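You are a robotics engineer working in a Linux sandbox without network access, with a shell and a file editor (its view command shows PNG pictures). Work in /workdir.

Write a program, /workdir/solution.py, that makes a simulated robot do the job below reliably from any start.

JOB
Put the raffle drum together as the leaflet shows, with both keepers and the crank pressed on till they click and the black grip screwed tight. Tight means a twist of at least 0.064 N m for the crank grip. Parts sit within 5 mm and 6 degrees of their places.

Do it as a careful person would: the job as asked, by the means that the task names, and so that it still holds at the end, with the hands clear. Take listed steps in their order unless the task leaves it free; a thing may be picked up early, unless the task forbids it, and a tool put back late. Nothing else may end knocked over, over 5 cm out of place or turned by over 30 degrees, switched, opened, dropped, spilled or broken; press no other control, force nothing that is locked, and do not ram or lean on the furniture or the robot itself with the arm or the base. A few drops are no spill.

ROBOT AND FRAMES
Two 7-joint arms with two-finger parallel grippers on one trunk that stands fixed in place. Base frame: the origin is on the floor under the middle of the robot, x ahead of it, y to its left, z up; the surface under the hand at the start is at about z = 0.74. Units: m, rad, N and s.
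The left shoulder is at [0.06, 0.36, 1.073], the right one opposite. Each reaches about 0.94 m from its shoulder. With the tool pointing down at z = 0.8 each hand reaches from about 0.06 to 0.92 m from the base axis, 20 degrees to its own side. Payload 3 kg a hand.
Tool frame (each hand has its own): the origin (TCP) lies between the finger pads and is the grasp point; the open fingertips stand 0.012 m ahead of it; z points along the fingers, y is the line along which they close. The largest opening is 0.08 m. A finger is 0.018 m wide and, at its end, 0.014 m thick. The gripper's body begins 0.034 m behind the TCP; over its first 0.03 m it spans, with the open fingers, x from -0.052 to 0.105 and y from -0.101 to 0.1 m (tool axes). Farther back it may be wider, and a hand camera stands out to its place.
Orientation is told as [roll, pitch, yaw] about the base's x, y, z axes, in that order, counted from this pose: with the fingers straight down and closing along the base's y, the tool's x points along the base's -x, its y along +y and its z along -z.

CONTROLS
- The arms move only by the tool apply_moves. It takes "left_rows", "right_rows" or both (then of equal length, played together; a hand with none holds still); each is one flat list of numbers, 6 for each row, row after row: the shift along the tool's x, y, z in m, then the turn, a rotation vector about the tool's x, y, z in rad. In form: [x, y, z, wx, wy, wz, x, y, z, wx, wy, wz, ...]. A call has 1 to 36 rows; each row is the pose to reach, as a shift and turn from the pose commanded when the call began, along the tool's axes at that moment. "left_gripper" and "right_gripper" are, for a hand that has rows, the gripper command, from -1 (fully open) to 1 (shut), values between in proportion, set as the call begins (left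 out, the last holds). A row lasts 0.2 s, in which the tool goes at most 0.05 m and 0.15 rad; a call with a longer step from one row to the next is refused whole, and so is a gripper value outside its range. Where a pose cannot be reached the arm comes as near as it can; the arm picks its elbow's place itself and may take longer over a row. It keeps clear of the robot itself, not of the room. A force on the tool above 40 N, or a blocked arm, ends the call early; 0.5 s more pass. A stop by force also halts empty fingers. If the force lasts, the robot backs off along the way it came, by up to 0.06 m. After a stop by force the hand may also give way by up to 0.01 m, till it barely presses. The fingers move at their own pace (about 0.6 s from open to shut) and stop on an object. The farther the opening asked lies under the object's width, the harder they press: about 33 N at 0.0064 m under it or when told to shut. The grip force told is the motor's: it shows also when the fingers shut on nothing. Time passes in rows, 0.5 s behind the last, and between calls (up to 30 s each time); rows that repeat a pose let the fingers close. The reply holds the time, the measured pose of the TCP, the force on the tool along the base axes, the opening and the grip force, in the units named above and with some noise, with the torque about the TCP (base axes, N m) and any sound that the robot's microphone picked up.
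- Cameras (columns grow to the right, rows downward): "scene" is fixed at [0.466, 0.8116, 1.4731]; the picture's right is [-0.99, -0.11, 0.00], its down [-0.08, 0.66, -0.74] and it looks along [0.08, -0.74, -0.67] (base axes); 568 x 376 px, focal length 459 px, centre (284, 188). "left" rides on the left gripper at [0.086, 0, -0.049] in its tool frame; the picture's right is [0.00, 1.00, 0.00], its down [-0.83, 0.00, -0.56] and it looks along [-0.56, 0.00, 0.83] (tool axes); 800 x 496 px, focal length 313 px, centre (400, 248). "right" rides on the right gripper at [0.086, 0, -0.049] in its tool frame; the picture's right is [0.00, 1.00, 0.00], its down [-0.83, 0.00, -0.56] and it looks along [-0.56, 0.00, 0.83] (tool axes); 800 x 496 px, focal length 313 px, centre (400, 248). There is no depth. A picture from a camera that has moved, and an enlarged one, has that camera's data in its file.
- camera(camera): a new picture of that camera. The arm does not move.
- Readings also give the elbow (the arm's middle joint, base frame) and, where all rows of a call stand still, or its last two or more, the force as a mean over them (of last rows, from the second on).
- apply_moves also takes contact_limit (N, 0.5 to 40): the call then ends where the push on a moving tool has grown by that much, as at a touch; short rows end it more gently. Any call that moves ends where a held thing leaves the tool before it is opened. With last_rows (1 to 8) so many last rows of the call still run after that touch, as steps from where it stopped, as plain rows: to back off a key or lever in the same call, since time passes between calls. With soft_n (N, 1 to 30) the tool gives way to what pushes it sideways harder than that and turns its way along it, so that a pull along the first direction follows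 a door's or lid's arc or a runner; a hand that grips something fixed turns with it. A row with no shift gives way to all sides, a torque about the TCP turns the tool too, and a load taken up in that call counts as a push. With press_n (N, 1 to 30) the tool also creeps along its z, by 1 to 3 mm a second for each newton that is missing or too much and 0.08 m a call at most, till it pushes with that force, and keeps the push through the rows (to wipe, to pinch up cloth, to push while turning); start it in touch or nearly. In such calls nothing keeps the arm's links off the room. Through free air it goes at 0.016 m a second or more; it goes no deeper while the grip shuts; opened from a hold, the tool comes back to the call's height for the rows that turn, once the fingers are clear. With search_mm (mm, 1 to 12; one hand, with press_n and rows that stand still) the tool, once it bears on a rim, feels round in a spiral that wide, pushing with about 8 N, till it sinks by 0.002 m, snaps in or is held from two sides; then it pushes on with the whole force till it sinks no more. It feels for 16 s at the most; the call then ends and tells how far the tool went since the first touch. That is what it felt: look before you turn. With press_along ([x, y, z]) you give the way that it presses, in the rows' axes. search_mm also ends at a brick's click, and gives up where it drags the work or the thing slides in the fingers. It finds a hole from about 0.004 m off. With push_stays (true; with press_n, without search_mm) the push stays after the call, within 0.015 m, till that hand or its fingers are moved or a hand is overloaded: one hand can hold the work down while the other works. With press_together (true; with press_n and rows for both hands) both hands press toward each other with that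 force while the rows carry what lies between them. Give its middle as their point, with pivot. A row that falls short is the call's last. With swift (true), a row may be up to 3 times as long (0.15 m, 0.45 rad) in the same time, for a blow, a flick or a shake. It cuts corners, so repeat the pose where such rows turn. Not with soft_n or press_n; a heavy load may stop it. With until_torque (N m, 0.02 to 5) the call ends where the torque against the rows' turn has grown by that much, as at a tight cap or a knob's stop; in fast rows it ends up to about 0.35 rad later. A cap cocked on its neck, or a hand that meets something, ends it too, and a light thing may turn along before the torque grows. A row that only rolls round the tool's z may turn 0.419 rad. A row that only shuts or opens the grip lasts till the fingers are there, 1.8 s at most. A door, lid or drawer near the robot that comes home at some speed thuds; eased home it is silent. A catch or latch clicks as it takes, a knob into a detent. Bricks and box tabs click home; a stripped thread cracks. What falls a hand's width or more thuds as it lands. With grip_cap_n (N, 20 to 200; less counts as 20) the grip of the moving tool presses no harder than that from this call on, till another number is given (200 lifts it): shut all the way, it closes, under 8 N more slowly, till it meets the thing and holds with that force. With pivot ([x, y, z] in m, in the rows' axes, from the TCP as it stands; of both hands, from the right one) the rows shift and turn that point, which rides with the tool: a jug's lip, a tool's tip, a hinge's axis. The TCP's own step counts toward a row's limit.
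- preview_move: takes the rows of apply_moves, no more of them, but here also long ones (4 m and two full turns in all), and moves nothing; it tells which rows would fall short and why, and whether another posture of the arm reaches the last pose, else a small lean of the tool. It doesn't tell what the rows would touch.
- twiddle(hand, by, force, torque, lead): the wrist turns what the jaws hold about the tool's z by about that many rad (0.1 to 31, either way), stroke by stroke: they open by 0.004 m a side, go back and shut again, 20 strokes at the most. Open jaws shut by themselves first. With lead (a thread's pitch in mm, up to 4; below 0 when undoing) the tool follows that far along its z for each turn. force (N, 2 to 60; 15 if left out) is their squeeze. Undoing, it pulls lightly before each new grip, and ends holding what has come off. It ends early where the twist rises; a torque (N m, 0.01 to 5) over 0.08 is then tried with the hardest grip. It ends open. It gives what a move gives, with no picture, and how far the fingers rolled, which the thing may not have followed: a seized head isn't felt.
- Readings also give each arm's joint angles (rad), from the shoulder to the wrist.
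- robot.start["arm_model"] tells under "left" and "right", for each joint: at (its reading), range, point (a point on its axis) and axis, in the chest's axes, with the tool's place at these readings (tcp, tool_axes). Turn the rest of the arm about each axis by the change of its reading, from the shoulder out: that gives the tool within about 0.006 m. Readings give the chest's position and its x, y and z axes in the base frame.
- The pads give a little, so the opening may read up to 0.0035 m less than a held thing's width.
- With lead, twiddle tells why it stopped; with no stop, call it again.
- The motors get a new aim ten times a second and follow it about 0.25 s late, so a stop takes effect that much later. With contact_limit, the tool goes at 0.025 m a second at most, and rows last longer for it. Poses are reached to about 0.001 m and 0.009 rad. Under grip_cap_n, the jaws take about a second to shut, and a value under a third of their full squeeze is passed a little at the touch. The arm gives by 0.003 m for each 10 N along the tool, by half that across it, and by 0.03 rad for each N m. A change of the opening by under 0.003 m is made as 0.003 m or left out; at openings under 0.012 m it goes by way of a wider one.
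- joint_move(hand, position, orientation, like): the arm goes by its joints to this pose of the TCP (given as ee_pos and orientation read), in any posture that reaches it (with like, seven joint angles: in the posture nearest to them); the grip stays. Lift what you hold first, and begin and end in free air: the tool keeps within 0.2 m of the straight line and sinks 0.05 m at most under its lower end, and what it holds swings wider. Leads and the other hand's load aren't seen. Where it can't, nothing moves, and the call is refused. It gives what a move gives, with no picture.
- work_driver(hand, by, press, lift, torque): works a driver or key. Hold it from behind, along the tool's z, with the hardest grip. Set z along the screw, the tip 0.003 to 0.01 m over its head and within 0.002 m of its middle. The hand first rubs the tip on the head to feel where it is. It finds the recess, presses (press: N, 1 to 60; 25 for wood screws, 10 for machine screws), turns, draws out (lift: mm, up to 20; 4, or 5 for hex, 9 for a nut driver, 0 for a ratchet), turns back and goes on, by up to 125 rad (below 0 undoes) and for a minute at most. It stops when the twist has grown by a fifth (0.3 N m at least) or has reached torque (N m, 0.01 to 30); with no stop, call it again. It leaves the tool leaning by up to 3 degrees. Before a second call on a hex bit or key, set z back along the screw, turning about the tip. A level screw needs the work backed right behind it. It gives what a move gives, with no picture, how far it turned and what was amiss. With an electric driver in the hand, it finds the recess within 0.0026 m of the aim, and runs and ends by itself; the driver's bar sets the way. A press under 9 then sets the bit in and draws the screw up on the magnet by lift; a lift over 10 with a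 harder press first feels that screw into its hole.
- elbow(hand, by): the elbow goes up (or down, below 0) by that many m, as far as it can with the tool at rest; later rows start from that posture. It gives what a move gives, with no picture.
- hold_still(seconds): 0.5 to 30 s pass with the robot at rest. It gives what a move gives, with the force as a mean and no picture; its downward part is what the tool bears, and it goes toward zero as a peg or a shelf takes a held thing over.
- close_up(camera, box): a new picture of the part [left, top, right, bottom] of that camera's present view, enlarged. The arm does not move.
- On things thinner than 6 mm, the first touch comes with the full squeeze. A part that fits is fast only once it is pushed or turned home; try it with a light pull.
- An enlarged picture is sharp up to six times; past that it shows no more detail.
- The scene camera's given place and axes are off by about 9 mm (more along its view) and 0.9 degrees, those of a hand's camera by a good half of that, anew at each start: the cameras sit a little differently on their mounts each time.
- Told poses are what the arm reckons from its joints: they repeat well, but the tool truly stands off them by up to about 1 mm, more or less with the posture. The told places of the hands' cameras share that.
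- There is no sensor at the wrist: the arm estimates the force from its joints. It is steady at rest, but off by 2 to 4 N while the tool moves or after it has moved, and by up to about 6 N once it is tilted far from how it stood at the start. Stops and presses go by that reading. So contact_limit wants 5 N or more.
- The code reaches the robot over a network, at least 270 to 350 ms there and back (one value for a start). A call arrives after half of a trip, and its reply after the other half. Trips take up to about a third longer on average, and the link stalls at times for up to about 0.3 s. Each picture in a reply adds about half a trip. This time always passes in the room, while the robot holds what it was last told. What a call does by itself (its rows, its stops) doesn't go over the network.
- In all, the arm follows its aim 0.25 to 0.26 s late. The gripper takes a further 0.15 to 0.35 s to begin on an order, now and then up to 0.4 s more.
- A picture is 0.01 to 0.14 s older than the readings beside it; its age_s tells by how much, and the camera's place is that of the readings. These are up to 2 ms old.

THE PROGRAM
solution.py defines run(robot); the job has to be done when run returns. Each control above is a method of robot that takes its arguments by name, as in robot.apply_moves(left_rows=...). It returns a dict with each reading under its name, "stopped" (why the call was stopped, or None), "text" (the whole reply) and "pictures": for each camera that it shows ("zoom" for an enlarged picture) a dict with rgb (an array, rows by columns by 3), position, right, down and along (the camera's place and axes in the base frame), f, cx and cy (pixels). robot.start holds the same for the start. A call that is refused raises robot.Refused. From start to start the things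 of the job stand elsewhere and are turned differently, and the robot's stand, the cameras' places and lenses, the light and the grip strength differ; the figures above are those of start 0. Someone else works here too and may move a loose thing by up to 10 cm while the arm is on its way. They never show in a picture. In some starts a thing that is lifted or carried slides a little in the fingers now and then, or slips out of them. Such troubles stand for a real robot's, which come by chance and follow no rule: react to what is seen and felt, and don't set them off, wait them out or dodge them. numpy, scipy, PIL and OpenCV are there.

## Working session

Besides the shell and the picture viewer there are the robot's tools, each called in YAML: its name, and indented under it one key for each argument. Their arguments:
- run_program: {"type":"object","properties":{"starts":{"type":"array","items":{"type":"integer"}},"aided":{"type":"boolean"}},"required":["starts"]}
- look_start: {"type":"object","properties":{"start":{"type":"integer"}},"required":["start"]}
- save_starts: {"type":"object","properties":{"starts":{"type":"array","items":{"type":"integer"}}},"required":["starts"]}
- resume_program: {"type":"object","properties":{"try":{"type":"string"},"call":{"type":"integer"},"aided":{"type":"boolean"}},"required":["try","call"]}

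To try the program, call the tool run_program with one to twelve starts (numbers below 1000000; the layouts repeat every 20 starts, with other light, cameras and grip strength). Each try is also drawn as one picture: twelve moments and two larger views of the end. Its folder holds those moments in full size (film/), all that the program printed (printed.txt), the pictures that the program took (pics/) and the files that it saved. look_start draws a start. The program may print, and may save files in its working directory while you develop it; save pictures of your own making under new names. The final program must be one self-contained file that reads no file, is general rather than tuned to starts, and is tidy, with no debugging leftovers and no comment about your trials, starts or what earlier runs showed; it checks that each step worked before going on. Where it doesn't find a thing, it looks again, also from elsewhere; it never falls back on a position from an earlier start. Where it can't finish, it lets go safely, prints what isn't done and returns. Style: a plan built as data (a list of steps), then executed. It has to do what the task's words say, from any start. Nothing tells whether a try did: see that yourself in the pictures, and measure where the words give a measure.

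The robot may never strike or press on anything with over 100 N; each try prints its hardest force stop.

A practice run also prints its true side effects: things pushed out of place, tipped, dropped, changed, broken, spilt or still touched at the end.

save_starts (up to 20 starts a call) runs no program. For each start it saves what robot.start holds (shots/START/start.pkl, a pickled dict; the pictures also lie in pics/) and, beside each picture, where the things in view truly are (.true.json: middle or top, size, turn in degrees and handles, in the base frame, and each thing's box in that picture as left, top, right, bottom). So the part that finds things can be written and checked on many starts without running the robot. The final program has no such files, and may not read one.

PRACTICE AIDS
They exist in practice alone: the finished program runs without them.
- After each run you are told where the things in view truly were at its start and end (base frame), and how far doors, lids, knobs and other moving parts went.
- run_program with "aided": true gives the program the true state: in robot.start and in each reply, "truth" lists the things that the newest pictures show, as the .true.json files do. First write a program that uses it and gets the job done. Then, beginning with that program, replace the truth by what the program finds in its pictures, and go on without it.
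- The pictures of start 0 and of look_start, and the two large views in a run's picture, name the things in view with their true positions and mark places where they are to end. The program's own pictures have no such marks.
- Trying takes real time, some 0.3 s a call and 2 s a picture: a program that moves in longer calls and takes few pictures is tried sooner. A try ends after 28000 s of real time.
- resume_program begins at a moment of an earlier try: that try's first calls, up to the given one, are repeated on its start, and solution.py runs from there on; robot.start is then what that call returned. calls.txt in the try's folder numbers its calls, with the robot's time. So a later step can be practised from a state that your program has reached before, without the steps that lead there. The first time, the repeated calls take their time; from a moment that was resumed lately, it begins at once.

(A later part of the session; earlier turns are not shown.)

```bash
cd /workdir && cat dev/m1_geom.py dev/m2_parts.py
```

```text
"""Puts the raffle drum together with two arms.

The parts are found, and every step is checked, by fitting drawings of the parts to the hand cameras'
pictures. The job itself is the list PLAN at the end of this file.
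"""
import copy
import heapq
import itertools
from dataclasses import dataclass, field, replace
from functools import cache, cached_property, partial

import cv2
import numpy as np
from scipy.sparse import coo_matrix
from scipy.sparse.csgraph import dijkstra
from scipy.spatial import ConvexHull
from scipy.spatial.transform import Rotation

MM = 0.001
DEG = np.pi / 180
X, Y, Z = np.eye(3)


# ---------------------------------------------------------------- poses and solids

def unit(v):
    v = np.asarray(v, float)
    return v / np.maximum(np.linalg.norm(v, axis=-1, keepdims=True), 1e-12)


def wrap(angle, period=2 * np.pi):
    return (angle + period / 2) % period - period / 2


def pose(position=(0, 0, 0), turn=(0, 0, 0)):
    """A 4x4 pose from a position and a rotation vector or matrix."""
    T = np.eye(4)
    T[:3, :3] = turn if np.ndim(turn) == 2 else cv2.Rodrigues(np.array(turn, float))[0]
    T[:3, 3] = position
    return T


def frame(position, z, x):
    """The pose with the given z axis whose x axis is nearest to the given one."""
    z = unit(z)
    y = unit(np.cross(z, x))
    return pose(position, np.c_[np.cross(y, z), y, z])


def upright(T):
    return frame(T[:3, 3], Z, T[:3, 0])


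def spin(axis, angle):
    return pose(turn=np.asarray(axis, float) * angle)


def inv(T):
    return pose(-T[:3, :3].T @ T[:3, 3], T[:3, :3].T)


def apply(T, points):
    return np.asarray(points, float) @ T[:3, :3].T + T[:3, 3]


def twist(T):
    return np.r_[T[:3, 3], Rotation.from_matrix(T[:3, :3]).as_rotvec()]


def gap(A, B):
    """Distance and angle between two poses."""
    d = twist(inv(A) @ B)
    return np.linalg.norm(d[:3]), np.linalg.norm(d[3:])


def blend(A, B, share):
    d = twist(inv(A) @ B) * share
    return A @ pose(d[:3], d[3:])


def heading(v):
    return np.arctan2(v[1], v[0])


def turns(axis, angles):
    """Rotation matrices about the y (1) or z (2) axis."""
    c, s = np.cos(angles), np.sin(angles)
    R = np.zeros(np.shape(angles) + (3, 3))
    i, j = (axis + 1) % 3, (axis + 2) % 3
    R[..., axis, axis] = 1
    R[..., i, i] = R[..., j, j] = c
    R[..., i, j], R[..., j, i] = -s, s
    return R


def spread(points, count):
    """The indices of so many points, chosen far apart."""
    chosen, distance = [0], np.full(len(points), np.inf)
    while len(chosen) < min(count, len(points)):
        distance = np.minimum(distance, np.linalg.norm(points - points[chosen[-1]], axis=1))
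        chosen.append(distance.argmax())
    return chosen


class Convex:
    """A convex piece, given by its corners in mm."""

    def __init__(self, corners):
        self.corners = np.asarray(corners, float) * MM
        hull = ConvexHull(self.corners)
        self.planes = np.unique(hull.equations.round(6) + 0.0, axis=0)
        self.edges = []
        for i, (simplex, others) in enumerate(zip(hull.simplices, hull.neighbors)):
            for k, j in enumerate(others):
                n1, n2 = hull.equations[[i, j], :3]
                if i < j and n1 @ n2 < 0.99999:
                    self.edges.append((*self.corners[np.delete(simplex, k)], n1, n2))

    def distance(self, points):
        return (points @ self.planes[:, :3].T + self.planes[:, 3]).max(-1)

    def blocks(self, eye, points, grow):
        """Which sight lines from the eye to the points pass through the piece."""
        at_eye = self.planes[:, :3] @ eye + self.planes[:, 3] - grow
        rate = (points - eye) @ self.planes[:, :3].T
        rate[np.abs(rate) < 1e-12] = 1e-12
        t = -at_eye / rate
        enter = np.where(rate < 0, t, 0).max(1).clip(min=0)
        return enter < np.where(rate > 0, t, 1).min(1).clip(max=1)


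def box(xs, ys, zs):
    return Convex(list(itertools.product(xs, ys, zs)))


def prism(outline, axis, span):
    return Convex([np.insert(np.array(p, float), axis, s) for p in outline for s in span])


def lathe(profile, axis, centre=(0, 0), sides=32):
    """A turned piece from (place along the axis, radius) pairs."""
    angles = np.arange(sides) * 2 * np.pi / sides
    ring = np.c_[np.cos(angles), np.sin(angles)]
    return Convex(np.vstack([np.insert(ring * r + centre, axis, s, axis=1) for s, r in profile]))


def opening(xs, ys, z, up=1):
    """The four rim edges of a rectangular hole in a face normal to z."""
    corners = np.array([(xs[0], ys[0], z), (xs[1], ys[0], z), (xs[1], ys[1], z), (xs[0], ys[1], z)]) * MM
    return [(a, b, Z * up, Z * up) for a, b in zip(corners, np.roll(corners, -1, 0))]


class Solid:
    """A union of convex pieces, with points along its edges for fitting it to pictures."""

    def __init__(self, pieces, rims=(), spacing=1.0):
        self.pieces = pieces
        self.corners = np.vstack([p.corners for p in pieces] + [rim[0] for rim in rims])
        self.centre = (self.corners.min(0) + self.corners.max(0)) / 2
        self.half_size = self.corners.max(0) - self.centre
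        self.radius = np.linalg.norm(self.corners - self.centre, axis=1).max()
        blocks = []
        for owner, edges in [(p, p.edges) for p in pieces] + [(None, rims)] * bool(rims):
            rows = []
            for a, b, n1, n2 in edges:
                count = max(1, round(np.linalg.norm(b - a) / (spacing * MM)))
                along = (np.arange(count)[:, None] + 0.5) / count
                rows.append(np.c_[a + along * (b - a), np.tile(np.r_[unit(b - a), n1, n2], (count, 1))])
            rows = np.vstack(rows)
            at, n1, n2 = rows[:, :3], rows[:, 6:9], rows[:, 9:]
            seam = np.zeros(len(rows), bool)
            cos = np.sum(n1 * n2, 1, keepdims=True)
            for other in pieces:
                if owner is not None and other is not owner:
                    for n, m in ((n1, n2), (n2, n1)):
                        seam |= other.distance(at + 0.05 * MM * (n - unit(m - cos * n))) < 0
            blocks.append(rows[~seam])
        self.at, self.along, self.n1, self.n2 = np.split(np.vstack(blocks), 4, axis=1)
        cos = np.sum(self.n1 * self.n2, 1)
        self.sharp = (cos < 0.8) | (cos > 0.999999)

    @cached_property
    def probes(self):
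        """Points spread over the edges, for measuring gaps."""
        return np.vstack([self.corners[spread(self.corners, 40)], self.at[spread(self.at, 130)]])

    def distance(self, points):
        return np.min([piece.distance(points) for piece in self.pieces], axis=0)

    def hides(self, eye, points, grow):
        hidden = np.zeros(len(points), bool)
        for piece in self.pieces:
            hidden |= piece.blocks(eye, points, grow)
        return hidden

    def seen_edges(self, eye):
        """Edge points in sight of the eye, their directions, and which of them are outline."""
        sight = unit(eye - self.at)
        c1, c2 = np.sum(sight * self.n1, 1), np.sum(sight * self.n2, 1)
        outline = (c1 > 0) != (c2 > 0)
        chosen = np.flatnonzero(outline | (self.sharp & (np.minimum(c1, c2) > 0.12)))
        chosen = chosen[~self.hides(eye, self.at[chosen], -0.03 * MM)]
        return self.at[chosen], self.along[chosen], outline[chosen]


def clearance(solid, T, other, S, enough):
    """The gap between two placed solids, or `enough` if it is wider."""
    M = inv(S) @ T
    if np.linalg.norm(apply(M, solid.centre) - other.centre) < solid.radius + other.radius + enough:
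        for body, points in ((other, apply(M, solid.probes)), (solid, apply(inv(M), other.probes))):
            near = np.all(np.abs(points - body.centre) < body.half_size + max(enough, 0), axis=1)
            if near.any():
                enough = min(enough, body.distance(points[near]).min())
    return enough


# ---------------------------------------------------------------- the kit (drawn in mm)

def mirrored(outline):
    return [outline, [(-a, b) for a, b in outline]]


BASE = Solid([box((-125, 125), (-75, 75), (2, 26))],
             opening((-98.5, -85.7), (-10.4, 30.4), 26) + opening((85.7, 98.5), (-10.4, 30.4), 26)
             + opening((-60.8, 60.8), (-61.6, -54.5), 26), spacing=3)
POST = Solid([prism(outline, 0, (-6, 6)) for outline in [
    [(-18.5, -19), (18.5, -19), (20, -17.5), (20, 0), (-20, 0), (-20, -17.5)],
    [(-27, 0), (27, 0), (15, 96), (-15, 96)],
    *mirrored([(4.5, 96), (15, 96), (15, 124), (6.8, 124), (4.5, 120)])]], spacing=1.5)

SIGN = Solid([prism(sum(mirrored([(60, 0), (60, 32), (57, 35.9), (51, 38.8), (42, 41.6), (30, 43.8), (15, 45.3),
                                  (0, 45.8)]), []), 1, (-3, 3))], spacing=1.5)
REST = Solid([box((-30, 30), (-18, 18), (0, 13.5))], spacing=1.5)
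SQUARE_END = Solid([box((103, 120), (-2.8, 2.8), (-2.8, 2.8))], spacing=0.5)
HEXAGON = np.array([(np.cos(a), np.sin(a)) for a in np.arange(6) * 60 * DEG])
DRUM = Solid([prism(HEXAGON * 63.1, 0, (-60, -56)), prism(HEXAGON * 63.1, 0, (56, 60)),
              prism(HEXAGON * 61.5, 0, (-56, 56)),
              lathe([(-85, 11), (-60, 11)], 0), lathe([(60, 11), (85, 11)], 0),
              lathe([(-103, 4), (-85, 4)], 0), lathe([(85, 4), (103, 4)], 0),
              *SQUARE_END.pieces], spacing=1.5)
HATCH = Solid([], opening((-41.2, 41.2), (-23.2, 23.2), 54.5) + opening((-38.8, 38.8), (-20.8, 20.8), 54.5))
KEEPER = Solid([box((-8.85, 8.85), (-17.85, 17.85), (0, 16))],
               opening((-6.4, 6.4), (-15.4, 15.4), 0, up=-1), spacing=0.6)
CRANK = Solid([lathe([(0, 10), (18, 10)], 2), box((-6.2, 6.2), (-63.7, -7), (0, 9)),
               lathe([(9, 2.9), (19.2, 2.9), (20, 2.1)], 2, centre=(0, -55))],
              opening((-3.3, 3.3), (-3.3, 3.3), 18), spacing=0.8)
GRIP_PROFILE = [(0, 9.8), (11, 9.9), (15, 10.45), (25, 12.5), (34.5, 12.5), (39.7, 9)]
GRIP = Solid([lathe(pair, 2, sides=48) for pair in zip(GRIP_PROFILE, GRIP_PROFILE[1:])])


def printed_line(a, b):
    """A line on the leaflet's leaning board, between two points given across and up the board."""
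    board = pose((0, -0.0965, 0.0015), X * 63 * DEG)
    return (*apply(board, np.array([(*a, 0.1), (*b, 0.1)]) * MM), board[:3, 2], board[:3, 2])


LEAFLET = Solid([prism([(-96.5, 1.5), (-94, 0), (41, 264.6), (38.3, 266)], 0, (-210, 210))],
                [printed_line((u, 10), (u, 273)) for u in (-67, 67)]
                + [printed_line((-200, v), (200, v)) for v in (98, 186, 273)], spacing=5)


def pad_outline(side):
    corners = np.array([
        (-7.62, 7.92, -7.21), (-8.41, -0.01, -6.63), (-8.23, -0.16, -0.29), (-8.23, 1.4, 1.99),
        (-8.45, -0.08, 4.41), (-8.15, -0.03, 7.99), (-5.72, -0.15, 10.24), (-2.65, 0.11, 11.21),
        (0.84, 0.75, 10.19), (2.92, -0.26, 10.57), (6.31, -0.09, 10.53), (6.85, 10.36, 10.22),
        (9.18, 9.31, 7.17), (9.28, 9.26, -7.03), (9.56, 7.9, -7.21)])
    corners = (corners + (0.4, 40, 0)) * (1, side, 1) * MM
    return [(a, b, X, X) for a, b in zip(corners, np.roll(corners, -1, 0))]


OPEN_PADS = Solid([], pad_outline(1) + pad_outline(-1), spacing=0.4)
FINGER = Solid([prism(sum(mirrored([(9, -7), (9, 8), (5, 11.5)]), []), 1, (0, 14.5)),
                prism([(7.5, -7), (16, -7), (26.5, -23), (26.5, -35), (11, -35)], 0, (-10.5, 10.5))], spacing=3)
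PALM = Solid([
    Convex([(x * sx, y * sy, z) for x, y, z in [(20, 101, -34), (32, 104, -100)]
            for sx in (-1, 1) for sy in (-1, 1)]),
    box((-53, -27), (-19, 19), (-88, -50)),
    prism([(112, -73), (96, -49), (70, -64), (87, -90)], 1, (-21, 21)),
    prism([(80, -70), (85, -85), (30, -105), (30, -90)], 1, (-8, 8))], spacing=8)


def gripper(T, opening):
    return [(PALM, T)] + [(FINGER, T @ side @ pose((0, opening / 2, 0))) for side in HALF_TURNS]


@dataclass(eq=False)
class Grasp:
    """The tool's pose on a part. Only `final` grasps serve to put the part in its place."""
    G: np.ndarray
    width: float
    opening: float
    cost: float
    final: bool


def pinches(point, approach, camera_sides, width, tilts=(0,), play=16, cost=0.0, final=False):
    """Grasps at a point (mm), for each side that the camera may be on and each tilt about the pads' axis."""
    return [Grasp(frame(np.array(point) * MM, approach, side) @ spin(Y, tilt * DEG), width * MM,
                  (width + play) * MM, cost + abs(tilt - tilts[0]) / 25, final)
            for side in camera_sides for tilt in tilts]


def resting(solid, *ways):
    """The solid's poses on a table, centred on the origin, after turns about y and then x (degrees)."""
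    rests = [spin(X, roll * DEG) @ spin(Y, pitch * DEG) for pitch, roll in ways]
    return [pose(-np.r_[apply(T, solid.centre)[:2], apply(T, solid.corners)[:, 2].min()]) @ T for T in rests]


@dataclass(eq=False)
class Kind:
    """A sort of thing: the merit that a sighting of it needs, how it can lie (the usual way first), the turns
    that leave it the same, its grasps, its colour, and how high it is lifted."""
    name: str
    solid: Solid
    merit: float
    rests: list
    twins: list = field(default_factory=lambda: [pose()])
    grasps: list = field(default_factory=list)
    tone: str = None
    lift: float = 0.05


HALF_TURNS = [pose(), spin(Z, np.pi)]
LEAFLETS = Kind("leaflet", LEAFLET, 0.9, [pose()])
BASES = Kind("base", BASE, 1.35, [pose()])
RESTS = Kind("sign rest", REST, 1.35, [pose()])
POSTS = Kind("post", POST, 1.3, resting(POST, (-90, 0)), HALF_TURNS,
             pinches((0, 0, 114), -Z, [X], 30, (0, 15, -15, 30, -30), final=True)
             + pinches((7.7, 0, 35), -X, [Z, -Z], 46, (0, 20, -20, 35, -35))
             + pinches((7.7, 0, 65), -X, [Z, -Z], 38.5, (0, 20, -20), play=11, cost=1))
SIGNS = Kind("sign", SIGN, 1.7, [pose((0, 0, 0.005)), *resting(SIGN, (0, 90))], HALF_TURNS,
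             pinches((0, 0, 36), -Z, [X], 6, (0, 15, -15, 30, -30), final=True)
             + pinches((30, 0, 34), -Z, [X], 6, (0, -20), cost=1, final=True)
             + pinches((-30, 0, 34), -Z, [X], 6, (0, 20), cost=1, final=True)
             + pinches((0, 10.6, 23), -Y, [X, -X], 45.5, (0, 25, -25))
             + pinches((50, 0, 20), -X, [Z, -Z], 6, (0, -30)), "yellow")
DRUMS = Kind("drum", DRUM, 1.0, [pose((0, 0, 0.0546))], [spin(X, k * 60 * DEG) for k in range(6)],
             pinches((-72.7, 0, 4), -Z, [-X], 22, (-20, -30), play=24, final=True)
             + pinches((72.7, 0, 4), -Z, [X], 22, (-20, -30), play=24, final=True), lift=0.09)
KEEPERS = Kind("keeper", KEEPER, 1.75, resting(KEEPER, (0, 0), (180, 0), (90, 0), (0, 90)), HALF_TURNS,
               pinches((0, 0, 13.7), -Z, [X], 35.6, (0, 15, -15, 28, -28), play=14, final=True)
               + pinches((0, 0, 13.7), -Z, [Y], 17.7, (0, 25, -25), play=14)
               + pinches((0, 0, 2.3), Z, [Y], 17.7, (0, 25, -25), play=14)
               + pinches((0, 10, 13.7), -Z, [Y], 17.7, (-30,), play=14, cost=1)
               + pinches((5, 0, 8), -X, [Y, -Y], 16, (0, 25, -25), play=14, cost=1), "yellow")
CRANKS = Kind("crank", CRANK, 1.6, resting(CRANK, (0, 0), (180, -1.8), (90, 3.4), (-90, 3.4)), [pose()],
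              pinches((0, 0, 17), -Z, [Y], 19.5, (0, -15, 15, -28, 28), play=14, final=True)
              + pinches((0, 0, 17), -Z, [-Y], 19.5, (0, -15, 15, -28, 28), play=14)
              + pinches((0, -30, 4), Z, [Y, -Y], 12.4, (0, 25, -25), play=14)
              + pinches((6, -34, 4.5), -X, [Y, -Y], 9, (0, 30, -30), play=14)
              + pinches((-6, -34, 4.5), X, [Y, -Y], 9, (0, 30, -30), play=14), "yellow")
GRIPS = Kind("grip", GRIP, 1.75, resting(GRIP, (-84, 0), (0, 0), (180, 0)), [spin(Z, k * 90 * DEG) for k in range(4)],
             pinches((0, 0, 32), -Z, [X], 24, final=True)
             + pinches((3.5, 0, 5), -X, [-Z, Z], 19.5, (0, 20, -20, 32, -32), play=18)
             + pinches((0, 0, 3), Z, [X], 19.5), "black")

POST_HOLDS = pinches((0, 0, 105), -Z, [X, -X], 30, (0, 15, -15, 30, -30), play=20)
HUB_HOLDS = pinches((-72.7, 0, 7), -Z, [-X], 22, (-24, -32), play=24)
CRANK_HOLDS = pinches((0, 0, 18), -Z, [Y, -Y], 19.5, play=14)


@dataclass(eq=False)
class Joint:
    """How a part goes onto its host: down the z axis of one of the seats, the last `depth` mm of it in touch.

    It slides to within `short` mm of the seat without force. `play` is how far it may sit off its seat
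    (mm and degrees, its own axes)."""
    part: Kind
    host: Kind
    seats: list
    depth: float
    short: float
    play: tuple
    fastening: str = "loose"
    steadied: bool = False


MORTISE = Joint(POSTS, BASES, [pose((x, 0.01, 0.026)) for x in (-0.092, 0.092)], 19, 4, (1, 1, 0.2, 0.5, 1.5, 0.7))
SLOT = Joint(SIGNS, BASES, [pose((0, -0.058, 0.017))], 9, 4, (1, 1, 0.5, 3, 1, 1))
FORKS = Joint(DRUMS, BASES, [pose((0, 0.01, 0.126))], 35, 5, (1, 1, 0.2, 15, 0.4, 0.4))
FORK_TOP = Joint(KEEPERS, POSTS, [pose((0, 0, 0.113))], 11, 5, (0.5, 0.5, 0.5, 1, 1, 1), "click")
SQUARE = Joint(CRANKS, DRUMS, [frame((0.103, 0, 0), X, Y)], 17, 7, (1, 1, 0.1, 0.3, 0.3, 10), "click", True)
STUD = Joint(GRIPS, CRANKS, [pose((0, -0.055, 0.009))], 11, 6.5, (0.3, 0.3, 2, 0.3, 0.3, 0.01), "thread", True)


@dataclass(eq=False)
class Thing:
    """A thing and its place: on the table, in an arm's fingers or on its host (the `parent`); None if unknown."""
    kind: Kind
    place: np.ndarray = None
    parent: object = None
    joint: Joint = None
    seat: np.ndarray = None

    @property
    def T(self):
        return self.place if self.parent is None else self.parent.T @ self.place

    @T.setter
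    def T(self, T):
        self.place = T if self.parent is None else inv(self.parent.T) @ T

    @property
    def body(self):
        return self.kind.solid, self.T

    def lose(self):
        self.place = self.parent = self.joint = self.seat = None
```

```bash
cd /workdir && cat dev/m3_vision.py dev/m4_arm.py dev/m7_sight.py
```

```text
# ---------------------------------------------------------------- fitting solids to pictures

MOUNT = pose((0.0864, 0, -0.049), np.c_[Y, unit([-0.8268, 0, -0.5625]), unit([-0.5625, 0, 0.8268])])


class View:
    """A picture and the camera that took it; `fix` corrects the camera's told place.

    `scene` names the placed solids that may hide one another in it."""

    def __init__(self, picture, fix):
        self.rgb = cv2.GaussianBlur(np.asarray(picture["rgb"], np.float32), (0, 0), 0.8)
        self.f = float(picture["f"])
        self.middle = np.array([picture["cx"], picture["cy"]]) - 0.5
        self.size = np.array(self.rgb.shape[1::-1])
        self.told = frame(picture["position"], picture["along"], picture["right"])
        self.fix = fix
        self.scene = {}

    def onto(self, thing):
        """The same view, in which all but that thing are screens."""
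        view = copy.copy(self)
        view.scene = {name: body for name, body in self.scene.items() if name is not thing}
        return view

    @property
    def screens(self):
        return self.scene.values()

    @property
    def camera(self):
        return self.told @ self.fix

    @property
    def tool(self):
        return self.told @ inv(MOUNT)

    def project(self, points):
        local = apply(inv(self.camera), points)
        return self.f * local[..., :2] / np.maximum(local[..., 2:], 1e-3) + self.middle

    def inside(self, pixels, border=0):
        return np.all((pixels >= border) & (pixels <= self.size - 1 - border), axis=-1)

    def sample(self, pixels):
        return cv2.remap(self.rgb, pixels.astype(np.float32), None, cv2.INTER_LINEAR,
                         borderMode=cv2.BORDER_REPLICATE)

    def hidden(self, points, bodies, grow=1 * MM):
        out = np.zeros(len(points), bool)
        for solid, T in bodies:
            back = inv(T)
            out |= solid.hides(apply(back, self.camera[:3, 3]), apply(back, points), grow)
        return out

    def covered(self, bodies, grow=0):
        """A mask of the pixels that the placed solids cover."""
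        mask = np.zeros(self.rgb.shape[:2], np.uint8)
        for solid, T in bodies:
            for piece in solid.pieces:
                corners = self.project(apply(T, piece.corners)).clip(-1e4, 1e4).round().astype(np.int32)
                cv2.fillConvexPoly(mask, cv2.convexHull(corners), 1)
        return cv2.dilate(mask, np.ones((2 * grow + 1,) * 2)) > 0

    @cached_property
    def tones(self):
        """Masks of the yellow and the black pixels, judged against the colour of the table."""
        table = np.median(self.rgb[:int(0.6 * self.size[1]):4, ::4], axis=(0, 1))
        r, g, b = np.moveaxis(np.log((self.rgb + 12) / (table + 12)), 2, 0)
        return {"yellow": (g - b > 0.3) & (r - g < 0.6 * (g - b)),
                "black": (r + g < -1.5) & (r - g < 0.12) & (g - b < 0.08)}


class Matches:
    """For the edge points of a solid in one view, the picture's edges within `reach` pixels."""

    def __init__(self, view, solid, T, reach, most=450):
        self.view = view
        at, along, outline = solid.seen_edges(apply(inv(T), view.camera[:3, 3]))
        points = apply(T, at)
        pixels = view.project(points)
        tangent = view.project(apply(T, at + 0.1 * MM * along)) - pixels
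        keep = np.flatnonzero(view.inside(pixels, 4) & ~view.hidden(points, view.screens))
        self.share = len(keep) / max(len(at), 1)
        keep = keep[np.unique(np.linspace(0, len(keep) - 1, min(most, len(keep))).astype(int))]
        self.at, self.outline, pixels, tangent = at[keep], outline[keep], pixels[keep], unit(tangent[keep])
        self.normal = tangent[:, ::-1] * (1, -1)
        self.places = self.strength = np.zeros((0, 3))
        if not len(keep):
            return
        steps = np.arange(-reach - 2, reach + 3)
        grid = pixels[:, None] + steps[:, None] * self.normal[:, None]
        profile = sum(view.sample(grid + k * tangent[:, None]) for k in (-2, 0, 2)) / 3
        profile *= 10 / np.sqrt(profile.mean(1, keepdims=True) + 10)
        slope = np.linalg.norm(profile[:, 2:] - profile[:, :-2], axis=2) / 2
        left, mid, right = slope[:, :-2], slope[:, 1:-1], slope[:, 2:]
        peak = (mid >= left) & (mid > right) & (mid > np.maximum(2.0, 0.25 * mid.max(1, keepdims=True)))
        offset = steps[2:-2] + 0.5 * (left - right) / np.minimum(left - 2 * mid + right, -1e-6)
        best = np.argsort(-mid * peak, axis=1)[:, :3]
        self.strength = np.take_along_axis(mid * peak, best, 1)
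        self.places = np.where(self.strength > 0, np.take_along_axis(offset, best, 1), 1e4)
        self.places += np.sum(pixels * self.normal, 1, keepdims=True)

    def misses(self, T):
        """Pixel distances to the nearest edges, their weights, and their rates by the pose."""
        view = self.view
        to_camera = inv(view.camera) @ T
        p = apply(to_camera, self.at)
        flat = p[:, :2] / p[:, 2:]
        all_misses = np.sum((view.f * flat + view.middle) * self.normal, 1, keepdims=True) - self.places
        nearest = np.abs(all_misses).argmin(1)[:, None]
        miss = np.take_along_axis(all_misses, nearest, 1)[:, 0]
        strength = np.take_along_axis(self.strength, nearest, 1)[:, 0]
        rate = np.c_[self.normal, -np.sum(self.normal * flat, 1)] * view.f / p[:, 2:]
        own = rate @ to_camera[:3, :3]
        weight = np.minimum(strength / 10, 1) * np.where(self.outline, 1, 0.6)
        return miss, weight, np.c_[own, np.cross(self.at, own)]


def trust(miss, width):
    return (1 - np.minimum((miss / width) ** 2, 1)) ** 2


@dataclass(order=True)
class Fit:
    T: np.ndarray = field(compare=False)
    score: float
    share: float


def fit(solid, guess, views, slack, axes=None, reach=4 * MM, fine=0.4 * MM):
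    """Moves a solid till its edges lie on the pictures' edges.

    `slack` is how far the guess may be off (mm along, degrees about the `axes`, by default the solid's
    own). The score is the share of the edge points in sight that found an edge."""
    T = guess
    A = np.eye(4) if axes is None else inv(axes) @ guess
    to_axes = np.kron(np.eye(2), A[:3, :3])
    to_axes[:3, 3:] = np.cross(A[:3, 3], A[:3, :3].T).T
    to_axes /= (np.repeat([MM, DEG], 3) * slack)[:, None]
    stiffness = to_axes.T @ to_axes
    scales = [v.f / max(np.linalg.norm(apply(T, solid.centre) - v.camera[:3, 3]), 0.03) for v in views]
    rounds = max(2, int(np.ceil(np.log(reach / fine) / np.log(1.7))) + 1)
    for width in [*np.geomspace(reach, fine, rounds), fine]:
        widths = [max(width * s, 2.0) for s in scales]
        matches = [Matches(v, solid, T, int(w + 2)) for v, w in zip(views, widths)]
        for _ in range(3):
            H, g = stiffness.copy(), stiffness @ twist(inv(guess) @ T)
            for m, w in zip(matches, widths):
                miss, weight, J = m.misses(T)
                weight = weight * trust(miss, w * 1.2) / (2 + 0.3 * w) ** 2
                H += J.T @ (J * weight[:, None])
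                g += J.T @ (miss * weight)
            step = -np.linalg.solve(H, g)
            T = T @ pose(step[:3], step[3:])
    hits = np.concatenate([np.abs(m.misses(T)[0]) < 0.75 * w for m, w in zip(matches, widths)])
    return Fit(T, float(hits.mean()) if len(hits) > 15 else 0.0, max(m.share for m in matches))


def evidence(solid, T, views, within=()):
    """Above zero where the pictures show most of the solid's edges at just that pose."""
    total = 0.0
    for view in views:
        width = max(1.2, 0.8 * MM * view.f / np.linalg.norm(apply(T, solid.centre) - view.camera[:3, 3]))
        matches = Matches(view, solid, T, int(width + 2), most=2000)
        miss, weight, _ = matches.misses(T)
        in_sight = ~view.hidden(apply(T, matches.at), within, -0.2 * MM)
        total += np.sum(((np.abs(miss) < width) * np.minimum(3 * weight, 1) - 0.45)[in_sight])
    return total


def locate_camera(pictures, fix, reach, steps=0):
    """Corrects a hand camera's place on its mount from the outlines of the open pads."""
    views = [View(p, fix) for p in pictures]
    for view in views:
        view.told = MOUNT
    best = Fit(np.eye(4), 0, 0)
    for shift in sorted(itertools.product(range(-steps, steps + 1), repeat=3), key=np.linalg.norm):
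        guess = pose(MOUNT[:3, :3] @ (np.array(shift) * (1, 1, 2) * reach))
        best = max(best, fit(OPEN_PADS, guess, views, (10, 10, 10, 0.6, 0.6, 0.6), reach=reach, fine=0.2 * MM))
        if best.score > 0.9:
            break
    return inv(MOUNT) @ inv(best.T) @ MOUNT @ fix, best.score


# ---------------------------------------------------------------- the arms

DOWN = pose(turn=np.diag([-1.0, 1, -1]))


class Setback(Exception):
    """A check has failed; the step may be tried again."""


class Slide(Setback):
    """A part has slid so far in the fingers that its moves have to be planned anew."""


class Kinematics:
    """An arm whose joints turn about z, y, z, y, z, y, z when it stands straight up."""

    AXES = (2, 1, 2, 1, 2, 1, 2)

    def __init__(self, model, chest):
        points, axes = np.array(model["point"] + [model["tcp"]]), unit(model["axis"])
        for i, angle in enumerate(model["at"]):
            R = Rotation.from_rotvec(-angle * axes[i]).as_matrix()
            points[i + 1:] = (points[i + 1:] - points[i]) @ R.T + points[i]
            axes[i + 1:] = axes[i + 1:] @ R.T
        self.signs = np.sign(axes[range(7), self.AXES])
        self.shoulder = points[0] + chest
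        self.upper, self.fore, self.hand = (np.diff(points[[0, 3, 5, 7]], axis=0)) * (1, 0, 1)
        self.low, self.high = np.array(model["range"]).T

    def links(self, q):
        """The poses of elbow, wrist and tool."""
        R = list(itertools.accumulate([turns(a, v) for a, v in zip(self.AXES, q * self.signs)], np.matmul))
        elbow = self.shoulder + R[2] @ self.upper
        wrist = elbow + R[3] @ self.fore
        return pose(elbow, R[3]), pose(wrist, R[4]), pose(wrist + R[5] @ self.hand, R[6])

    def tool(self, q):
        return self.links(q)[2]

    def balls(self, q):
        """Centres and radii of balls that enclose the arm behind the gripper."""
        elbow, wrist, tool = self.links(q)
        balls = [(elbow, (0, 0.035, 0), 0.075), (elbow, (0, -0.035, 0), 0.075)]
        balls += [(wrist, (0, 0, z), 0.062) for z in (-0.3, -0.22, 0)]
        balls += [(wrist, (0, side * y, z), r) for side in (-1, 1)
                  for y, z, r in ((0.075, 0, 0.055), (0.08, -0.07, 0.04), (0.06, -0.14, 0.04))]
        balls += [(tool, (0, 0, z), 0.052) for z in (-0.13, -0.17, -0.21, -0.24)]
        balls += [(tool, (0.045, side * 0.045, -0.125), 0.03) for side in (-1, 1)]
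        return np.array([(*apply(T, centre), radius) for T, centre, radius in balls])

    def leeway(self, q):
        """How far (rad) postures are from the joints' ends and from the stretched arm."""
        return np.minimum(np.minimum(q - self.low, self.high - q).min(-1), (q[..., 3] - 0.55) * 0.7)

    def postures(self, T, leeway=0.05):
        """Joint angles that put the tool at T, sampled over the last joint's range."""
        q7 = np.tile(np.arange(self.low[6], self.high[6], 0.02) * self.signs[6], 2)
        branch = np.repeat([1, -1], len(q7) // 2)
        R6 = T[:3, :3] @ turns(2, -q7)
        reach = T[:3, 3] - R6 @ self.hand - self.shoulder
        l1, l2 = np.linalg.norm(self.upper), np.linalg.norm(self.fore)
        with np.errstate(invalid="ignore"):
            bend = np.arccos((np.sum(reach ** 2, 1) - l1 ** 2 - l2 ** 2) / (2 * l1 * l2))
            q4 = bend + np.arctan2(*self.upper[::2]) - np.arctan2(*self.fore[::2])
            a = turns(1, -q4) @ self.upper + self.fore
            b = np.einsum("nji,nj->ni", R6, reach)
            q6 = branch * np.arccos(a[:, 2] / np.hypot(b[:, 0], b[:, 2])) - np.arctan2(b[:, 0], b[:, 2])
        c = np.einsum("nij,nj->ni", turns(1, q6), b)
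        q5 = np.arctan2(a[:, 1], a[:, 0]) - np.arctan2(c[:, 1], c[:, 0])
        R3 = R6 @ turns(1, -q6) @ turns(2, -q5) @ turns(1, -q4)
        q = np.vstack([np.c_[np.arctan2(s * R3[:, 1, 2], s * R3[:, 0, 2]), s * np.arccos(R3[:, 2, 2].clip(-1, 1)),
                             np.arctan2(s * R3[:, 2, 1], -s * R3[:, 2, 0]), q4, q5, q6, q7] for s in (1, -1)])
        q = q[~np.isnan(q).any(1)] * self.signs
        middle = (self.low + self.high) / 2
        q = wrap(q - middle) + middle
        return q[self.leeway(q) > leeway]

    def nearest(self, T, q, leeway=0.05):
        """The posture for T that the arm takes when it comes from q on a short way, or None."""
        Q = self.postures(T, leeway)
        distance = np.linalg.norm(Q - q, axis=1)
        if len(Q) and distance.min() < 0.5 + np.dot(gap(self.tool(q), T), (7, 1.5)):
            return Q[distance.argmin()]

    def easiest(self, T):
        Q = self.postures(T)
        return Q[self.strain(Q).argmin()]

    def strain(self, q):
        """A cost that favours postures with the elbow up and the joints far from their ends."""
        return 0.25 / (self.leeway(q) + 0.05) + 0.6 * q[..., 2] ** 2 + 0.3 * q[..., 0] ** 2


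class Arm:
    """One arm with its gripper and camera. It keeps count of the pose last commanded, since rows start there."""

    def __init__(self, robot, name, readings):
        self.robot, self.name, self.readings = robot, name, readings
        self.kin = Kinematics(readings["arm_model"][name], readings["chest position"])
        self.side = np.sign(self.kin.shoulder[1])
        self.parked = self.kin.easiest(pose((0.36, 0.5 * self.side, 1.12)) @ DOWN)
        self.aim = self.T
        self.fix = self.grasp = self.load = self.way_out = None

    def reading(self, name):
        return np.array(self.readings[f"{self.name}_{name}"])

    @property
    def T(self):
        return pose(self.reading("ee_pos"), Rotation.from_euler("xyz", self.reading("orientation")).as_matrix()) @ DOWN

    @property
    def q(self):
        return self.reading("joint angles")

    @property
    def width(self):
        return float(self.reading("width"))

    def resistance(self, way):
        return -self.reading("ft_force") @ way

    def call(self, control, **arguments):
        reply = control(**arguments)
        self.readings.update(reply)
        if reply["stopped"]:
            self.aim = self.T
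        if self.load and self.width < self.grasp.width / 3:
            thing, self.load, self.grasp = self.load, None, None
            thing.lose()
            raise Setback(f"the {thing.kind.name} slipped out of the fingers")
        return reply

    def follow(self, poses, pace=25 * MM, touch=None):
        """Goes through the poses on straight lines. With `touch` (N), tells whether a touch ended it."""
        path = [self.aim]
        for T in poses:
            start = path[-1]
            count = int(np.ceil(max(*np.divide(gap(start, T), (pace, 0.085)), 1)))
            path += [blend(start, T, (i + 1) / count) for i in range(count)]
        options = {"contact_limit": touch} if touch else {}
        for first in range(1, len(path), 36):
            rows = [twist(inv(self.aim) @ T) for T in path[first:first + 36]]
            self.aim = path[first:first + 36][-1]
            stopped = self.call(self.robot.apply_moves, **{f"{self.name}_rows": np.ravel(rows).tolist()},
                                **options)["stopped"]
            if stopped and not touch:
                raise Setback(f"the {self.name} arm was stopped: {stopped}")
            if stopped:
                return True
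            if np.any(np.greater(gap(self.T, self.aim), (0.025, 0.12))):
                self.swing(self.q)
                raise Setback(f"the {self.name} arm fell short of its aim")
        return False

    def jaws(self, opening):
        command = float(np.clip(1 - opening / 0.04, -1, 1))
        self.call(self.robot.apply_moves, **{f"{self.name}_rows": [0.0] * 6, f"{self.name}_gripper": command})

    def swing(self, q, splits=3):
        """Goes to a posture by the joints, in parts that are short enough to be accepted."""
        if np.abs(q - self.q)[:6].max() < 0.9:
            T = self.kin.tool(q)
            R = (T @ DOWN)[:3, :3]
            yaw = heading(R[:, 0])
            R = turns(2, -yaw) @ R
            angles = [np.arctan2(-R[1, 2], R[1, 1]), np.arctan2(-R[2, 0], R[0, 0]), yaw]
            before, self.aim = self.aim, T
            try:
                stopped = self.call(self.robot.joint_move, hand=self.name, position=T[:3, 3].tolist(),
                                    orientation=np.array(angles).tolist(), like=q.tolist())["stopped"]
                if stopped:
                    raise Setback(f"the {self.name} arm was stopped: {stopped}")
                return
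            except self.robot.Refused as refusal:
                self.aim, splits = before, splits - 1
                if splits < 0:
                    raise Setback(f"the {self.name} arm refused a move: {refusal}") from None
        self.swing((self.q + q) / 2, splits)
        self.swing(q, splits)

    def picture(self, points=None, zoom=4):
        """The camera's whole picture, or the part of it around some points, enlarged."""
        if points is not None:
            whole = self.robot.start["pictures"][self.name]
            size = np.array(whole["rgb"].shape[1::-1])
            local = apply(inv(self.T @ MOUNT @ self.fix), points)
            pixels = (whole["f"] * local[:, :2] / np.maximum(local[:, 2:], 1e-3) + size / 2).clip(0, size)
            half = size / 2 * max(1 / zoom, *(np.ptp(pixels, axis=0) + 50) / size)
            if half[0] < 0.45 * size[0]:
                middle = ((pixels.min(0) + pixels.max(0)) / 2).clip(half, size - half)
                part = np.r_[middle - half, middle + half].clip(0, np.r_[size, size]).tolist()
                return self.robot.close_up(camera=self.name, box=part)["pictures"]["zoom"]
        return self.robot.camera(camera=self.name)["pictures"][self.name]

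    def calibrate(self):
        """Finds how the camera sits on its mount; tells whether that worked."""
        self.jaws(0.08)
        self.fix, _ = locate_camera([self.picture()], np.eye(4), 4 * MM, steps=4)
        pads = [self.picture(apply(self.T, [(0, y, 0.002)]), zoom=5) for y in (-0.045, 0.045)]
        fix, score = locate_camera(pads, self.fix, 1 * MM)
        self.fix = fix if score > 0.8 else None
        return score > 0.8


# ---------------------------------------------------------------- keeping track of things

SEEN = 0.5


def look(bench, arm, points=None, zoom=4):
    """A view from the arm's camera, if points are given an enlarged one of these."""
    view, other = View(arm.picture(points, zoom), arm.fix), bench.other(arm)
    hands = gripper(view.tool, arm.width)[1:] + gripper(other.T, other.width)
    view.scene = {thing: thing.body for thing in bench.placed()} | dict(enumerate(hands))
    return view


def sight(thing, views, reach=5 * MM):
    """Fits a thing to the views, near the place where it should be."""
    solid, own = thing.kind.solid, [view.onto(thing) for view in views]
    if thing.joint is FORKS:
        turned = thing.parent.T @ thing.seat @ spin(X, twist(thing.place)[3])
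        return max(fit(solid, turned @ spin(X, a * DEG), own, FORKS.play, reach=reach) for a in range(-25, 26, 10))
    if thing.joint:
        return fit(solid, thing.parent.T @ thing.seat, own, thing.joint.play, reach=reach)
    if thing.parent:
        return fit(solid, thing.T, own, (0.5, 0.5, 0.5, 0.7, 0.7, 0.7), thing.parent.T, reach)
    return fit_lying(solid, thing.T, own, reach)


def locate(thing, views):
    """Corrects the place of a thing and of what it is mounted on; tells whether it is there."""
    if thing.joint:
        locate(thing.parent, views)
    found = sight(thing, views)
    if found.score > SEEN:
        thing.T = found.T
    return found.score > SEEN


def locate_load(arm, view):
    """Corrects the place of the part in the arm's fingers."""
    part, tool = arm.load, view.tool
    solid, guess, own = part.kind.solid, tool @ part.place, [view.onto(part)]
    found = fit(solid, guess, own, (1, 0.3, 0.03, 0.3, 0.4, 0.7), tool, 2.5 * MM, 0.3 * MM)
    if found.score < 0.7 or np.linalg.norm(apply(found.T, solid.centre) - apply(guess, solid.centre)) > 1.5 * MM:
        starts = [tool @ pose((x * MM, 0, z * MM), Y * a * DEG) @ part.place
                  for x, z in ((0, 0), (0, 6), (-5, 0), (5, 0)) for a in (0, -8, 8, -20, 20)]
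        found = max(fit(solid, start, own, (3, 0.3, 3, 0.3, 8, 3), tool, 5 * MM, 0.3 * MM) for start in starts)
    if found.score < SEEN:
        raise Setback(f"can't make out the {part.kind.name} in the fingers")
    part.place = inv(tool) @ found.T
    view.scene[part] = part.body
    if np.any(np.greater(gap(arm.grasp.G, inv(part.place)), (4 * MM, 5 * DEG))):
        arm.grasp = replace(arm.grasp, G=inv(part.place))
        raise Slide(f"the {part.kind.name} keeps sliding in the fingers")


def take_stock(bench, views):
    """Checks that all loose things lie where they did and searches for those that don't.

    Returns the parts that need a closer look."""
    sign, rest = bench.the(SIGNS), bench.the(RESTS)
    missing, doubtful = [], []
    for thing in bench.things:
        if thing.parent is None and (thing is not rest or sign.joint):
            found = thing.place is not None and sight(thing, views)
            if found and found.score > SEEN:
                thing.T = found.T
            elif not found or found.share > 0.3:
                missing.append(thing)
    for thing in missing:
        views = [view.onto(thing) for view in views]
        if thing.kind.grasps:
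            thing.lose()
    for thing in missing:
        taken = [other.body for other in bench.placed() if other.parent is None and other not in (thing, rest)]
        T, sure = search(thing.kind, views, taken)
        if T is not None:
            thing.place = T
            if thing is sign and rest.place is None:
                rest.place = T @ inv(SIGNS.rests[0])
            if thing.kind.grasps and (bench.top or not sure):
                doubtful.append(thing)
            for view in views:
                view.scene |= {seen: seen.body for seen in (thing, rest) if seen.place is not None}
    return doubtful
```

```bash
cd /workdir && cat dev/m5_find.py
```

```text
# ---------------------------------------------------------------- finding things on the table

TABLE = 0.74
AREA = np.array([(0.18, -0.7), (1.15, 0.7)])


class Overhead:
    """Views redrawn as seen from above, at any height over the table."""

    def __init__(self, views, cell, area=AREA):
        self.views, self.cell, self.origin = views, cell, area[0]
        self.grid = np.dstack(np.meshgrid(*(np.arange(a, b, cell) for a, b in area.T), indexing="ij"))
        self.shape = self.grid.shape[:2]
        self.masks = [np.where(v.covered(v.screens, 2), 0, 255).astype(np.uint8) for v in views]
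        self.fields = {}

    def pictures(self, height):
        """Each view's picture at that height, and where it is valid."""
        for view, mask in zip(self.views, self.masks):
            to_camera = (inv(view.camera) @ pose((*self.origin, TABLE + height)))[:3]
            lens = np.array([(view.f, 0, view.middle[0]), (0, view.f, view.middle[1]), Z])
            H = lens @ to_camera[:, (1, 0, 3)] * (self.cell, self.cell, 1)
            rgb, valid = (cv2.warpPerspective(image, H, self.shape[::-1],
                                              flags=cv2.INTER_LINEAR | cv2.WARP_INVERSE_MAP)
                          for image in (view.rgb, mask))
            yield rgb, cv2.erode(valid, np.ones((5, 5))) > 250

    def field(self, height):
        """The direction of the edges (as a doubled angle), strong where all views agree on it."""
        level = round(height / self.cell)
        if level not in self.fields:
            total, count = np.zeros((2, *self.shape), np.float32), np.zeros(self.shape, np.float32)
            for rgb, valid in self.pictures(level * self.cell):
                xx, yy, xy = gradient_products(rgb, 0.8)
                total += np.array([yy - xx, -2 * xy]) * (valid / (xx + yy + 0.03))
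                count += valid
            self.fields[level] = total / np.maximum(count, 0.6 * len(self.views))
        return self.fields[level]

    def near_tone(self, tone, height):
        """The cells near which a third of the views or more show that tone."""
        points = np.dstack([self.grid, np.full(self.shape, TABLE + height)])
        votes = sum(cv2.remap(cv2.blur(v.tones[tone].astype(np.float32), (11, 11)),
                              v.project(points).astype(np.float32), None, cv2.INTER_NEAREST) > 0.1
                    for v in self.views)
        return votes >= len(self.views) / 4

    def candidates(self, kind, rest, count):
        """The poses in which a thing resting that way lines up best with the edges."""
        at, along, _ = kind.solid.seen_edges(apply(inv(rest), 5 * Z))
        at, along = apply(rest, at), along @ rest[:3, :3].T
        chosen = spread(at, 60)
        at, angles = at[chosen], heading(along[chosen].T)
        middle = (at[:, :2].min(0) + at[:, :2].max(0)) / 2
        flat = (at[:, :2] - middle) / self.cell
        rim = int(np.linalg.norm(flat, axis=1).max()) + 2
        fields = {z: np.pad(self.field(z * self.cell), ((0, 0), (rim, rim), (rim, rim)))
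                  for z in set(np.round(at[:, 2] / self.cell))}
        best, best_yaw = np.zeros((2, *self.shape), np.float32)
        for yaw in np.linspace(0, 2 * np.pi, 2 * rim + 8, endpoint=False):
            score = np.zeros(self.shape, np.float32)
            cells = np.round(flat @ turns(2, yaw)[:2, :2].T).astype(int) + rim
            for (i, j), z, angle in zip(cells, np.round(at[:, 2] / self.cell), 2 * (angles + yaw)):
                for plane, weight in zip(fields[z], (np.cos(angle), np.sin(angle))):
                    cv2.scaleAdd(plane[i:i + self.shape[0], j:j + self.shape[1]], weight / len(at), score, score)
            best_yaw[score > best] = yaw
            best = np.maximum(best, score)
        if kind.tone:
            best *= self.near_tone(kind.tone, apply(rest, kind.solid.centre)[2])
        peaks = np.argwhere((best > 0.15) & (best == cv2.dilate(best, np.ones((7, 7)))))
        peaks = sorted(map(tuple, peaks), key=lambda p: -best[p])[:count]
        return [(best[p], pose((*self.grid[p], TABLE), Z * best_yaw[p]) @ pose((*-middle, 0)) @ rest) for p in peaks]


def gradient_products(rgb, blur):
    dx, dy = (cv2.Sobel(np.sqrt(rgb + 10), -1, *order, scale=1 / 8) for order in ((0, 1), (1, 0)))
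    return [cv2.GaussianBlur(cv2.transform(a * b, np.ones((1, 3))), (0, 0), blur)
            for a, b in ((dx, dx), (dy, dy), (dx, dy))]


def tone_match(kind, T, views):
    """How well the thing's colour fills its outline and stops there, in the better half of the views."""
    matches = []
    for view in views:
        free = ~view.covered(view.screens, 1)
        inner, near, far = (view.covered([(kind.solid, T)], grow) & free for grow in (0, 2, 6))
        if inner.sum() > 30:
            tone = view.tones[kind.tone]
            matches.append(tone[inner].mean() - 2 * tone[far & ~near].sum() / max((far & ~near).sum(), 1))
    return np.mean(sorted(matches)[len(matches) // 2:]) if matches else 0.0


def fit_lying(solid, T, views, reach=5 * MM):
    return fit(solid, T, views, (10, 10, 0.1, 0.05, 0.05, 8), pose(apply(T, solid.centre)), reach)


def marked_way(T, views):
    """Of the poses in which the drum's body looks the same, the one that puts its square end and hatch right."""
    T = max((T @ half for half in HALF_TURNS), key=lambda S: evidence(SQUARE_END, S, views, [(DRUM, S)]))
    rolled = max((T @ twin for twin in DRUMS.twins), key=lambda S: evidence(HATCH, S, views))
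    return rolled if evidence(HATCH, rolled, views) > max(evidence(HATCH, T, views), 0) + 25 else T


def right_way_round(kind, T, views):
    """Decides between a lying thing's pose and the same turned end for end."""
    if kind is DRUMS:
        return marked_way(T, views)
    middle = pose(apply(T, kind.solid.centre))
    found, turned = (fit_lying(kind.solid, middle @ half @ inv(middle) @ T, views) for half in HALF_TURNS)
    return turned.T if turned.score > found.score + 0.03 else T


def sightings(kind, overhead, taken, rests):
    """Where a thing of that kind may lie outside the solids `taken`, with the merit of each sighting, best first."""
    found = []
    for rest in rests:
        free = ((score, T) for score, T in overhead.candidates(kind, rest, 30)
                if all(clearance(kind.solid, T, *body, 0) > -4 * MM for body in taken))
        for score, T in itertools.islice(free, 5 if kind.tone else 2):
            best = fit_lying(kind.solid, T, overhead.views, max(2 * overhead.cell, 5 * MM))
            best.score += score + (tone_match(kind, best.T, overhead.views) if kind.tone else 0)
            found.append(best)
    return sorted(found, reverse=True)


def any_rest(kind):
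    """A part's ways to lie: on the table, on the sign's rest or the like, or on the base."""
    return [pose(height * Z) @ rest for height in (0, 0.013, 0.026) for rest in kind.rests]


def search(kind, views, taken):
    """The likeliest pose of a thing of that kind (or None), and whether that is beyond doubt."""
    overhead = Overhead(views, (4 if kind.solid.radius > 0.1 else 2.5) * MM)
    found = sightings(kind, overhead, taken, kind.rests[:1])
    if found and found[0].score > kind.merit:
        return right_way_round(kind, found[0].T, views), True
    found = sightings(kind, overhead, taken, any_rest(kind)) if kind.grasps else []
    return found[0].T if found and found[0].score > 0.6 * kind.merit else None, False


def examine(kind, T, views):
    """The pose, lying or leaning, that enlarged views show for a part near T; None if they don't show one."""
    solid, middle = kind.solid, apply(T, kind.solid.centre)[:2]
    overhead = Overhead(views, solid.radius / 30, np.array([middle - 2.2 * solid.radius, middle + 2.2 * solid.radius]))
    lying = [found.T for found in sightings(kind, overhead, [], any_rest(kind))[:10]]
    lying += [fit_lying(solid, pose(apply(T, solid.centre)) @ HALF_TURNS[1] @ pose(-apply(T, solid.centre)) @ T, views).T
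              for T in lying]
    leaning = [fit(solid, T, views, (5, 5, 5, 10, 10, 10), pose(apply(T, solid.centre)), 6 * MM).T for T in lying]
    merits = [evidence(solid, T, views) * weight for poses, weight in ((lying, 1.2), (leaning, 1)) for T in poses]
    best = (lying + leaning)[np.argmax(merits)]
    if max(merits) > 0:
        return marked_way(best, views) if kind is DRUMS else best


class TableTop:
    """Where the table is bare (or bears only the kit), and where other things lie on it."""

    CELL = 4 * MM
    CLUTTER = 0.022

    def __init__(self, views, kit):
        fine = Overhead(views, self.CELL / 2)
        rough, seen = np.zeros((2, *fine.grid[::2, ::2].shape[:2]), int)
        for rgb, valid in fine.pictures(0):
            detail = np.sqrt(cv2.GaussianBlur(rgb, (0, 0), 0.6)) - np.sqrt(cv2.GaussianBlur(rgb, (0, 0), 1.5))
            valid = ~grown(~valid, 2)
            rough += grown(valid & (np.linalg.norm(detail, axis=2) > 0.2), 2)[::2, ::2]
            seen += valid[::2, ::2]
        self.grid = fine.grid[::2, ::2]
        smooth = np.where(seen > 0, rough < seen.clip(max=2), self.footprint(kit, 0.05)) | self.footprint(kit, 0.008)
        _, patches = cv2.connectedComponents((~grown(~smooth, 3)).astype(np.uint8))
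        self.bare = ~grown(~grown(np.isin(patches, patches[self.footprint(kit)]) & (patches > 0), 7), 4)
        rows, columns = (np.flatnonzero(count > 0.35 * count.max()) for count in map(self.bare.sum, (1, 0)))
        top = np.zeros_like(self.bare)
        top[rows[0]:rows[-1], columns[0]:columns[-1]] = True
        self.front = self.grid[rows[0], 0, 0]
        self.clutter = top & grown(~grown(self.bare, 5), 2)

    def cells(self, points):
        cells = np.round((np.asarray(points)[..., :2] - AREA[0]) / self.CELL).astype(int)
        return cells.clip(0, np.array(self.grid.shape[:2]) - 1)

    def footprint(self, bodies, margin=0.0):
        mask = np.zeros(self.grid.shape[:2], np.uint8)
        for solid, T in bodies:
            cells = self.cells(apply(T, solid.corners))[:, ::-1]
            cv2.fillConvexPoly(mask, cv2.convexHull(cells.astype(np.int32)), 1)
        return grown(mask, round(margin / self.CELL))

    def space(self, bodies):
        """For each cell, the distance to the nearest of the bodies, other things or the table's edge."""
        return cv2.distanceTransform((self.bare & ~self.footprint(bodies)).astype(np.uint8), cv2.DIST_L2, 5) * self.CELL

    def height(self, points):
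        """How high the points are over the table and the other things on it."""
        return points[:, 2] - TABLE - self.CLUTTER * self.clutter[tuple(self.cells(points).T)]


def grown(mask, cells):
    disc = cv2.getStructuringElement(cv2.MORPH_ELLIPSE, (2 * cells + 1,) * 2)
    return cv2.dilate(mask.astype(np.uint8), disc) > 0
```

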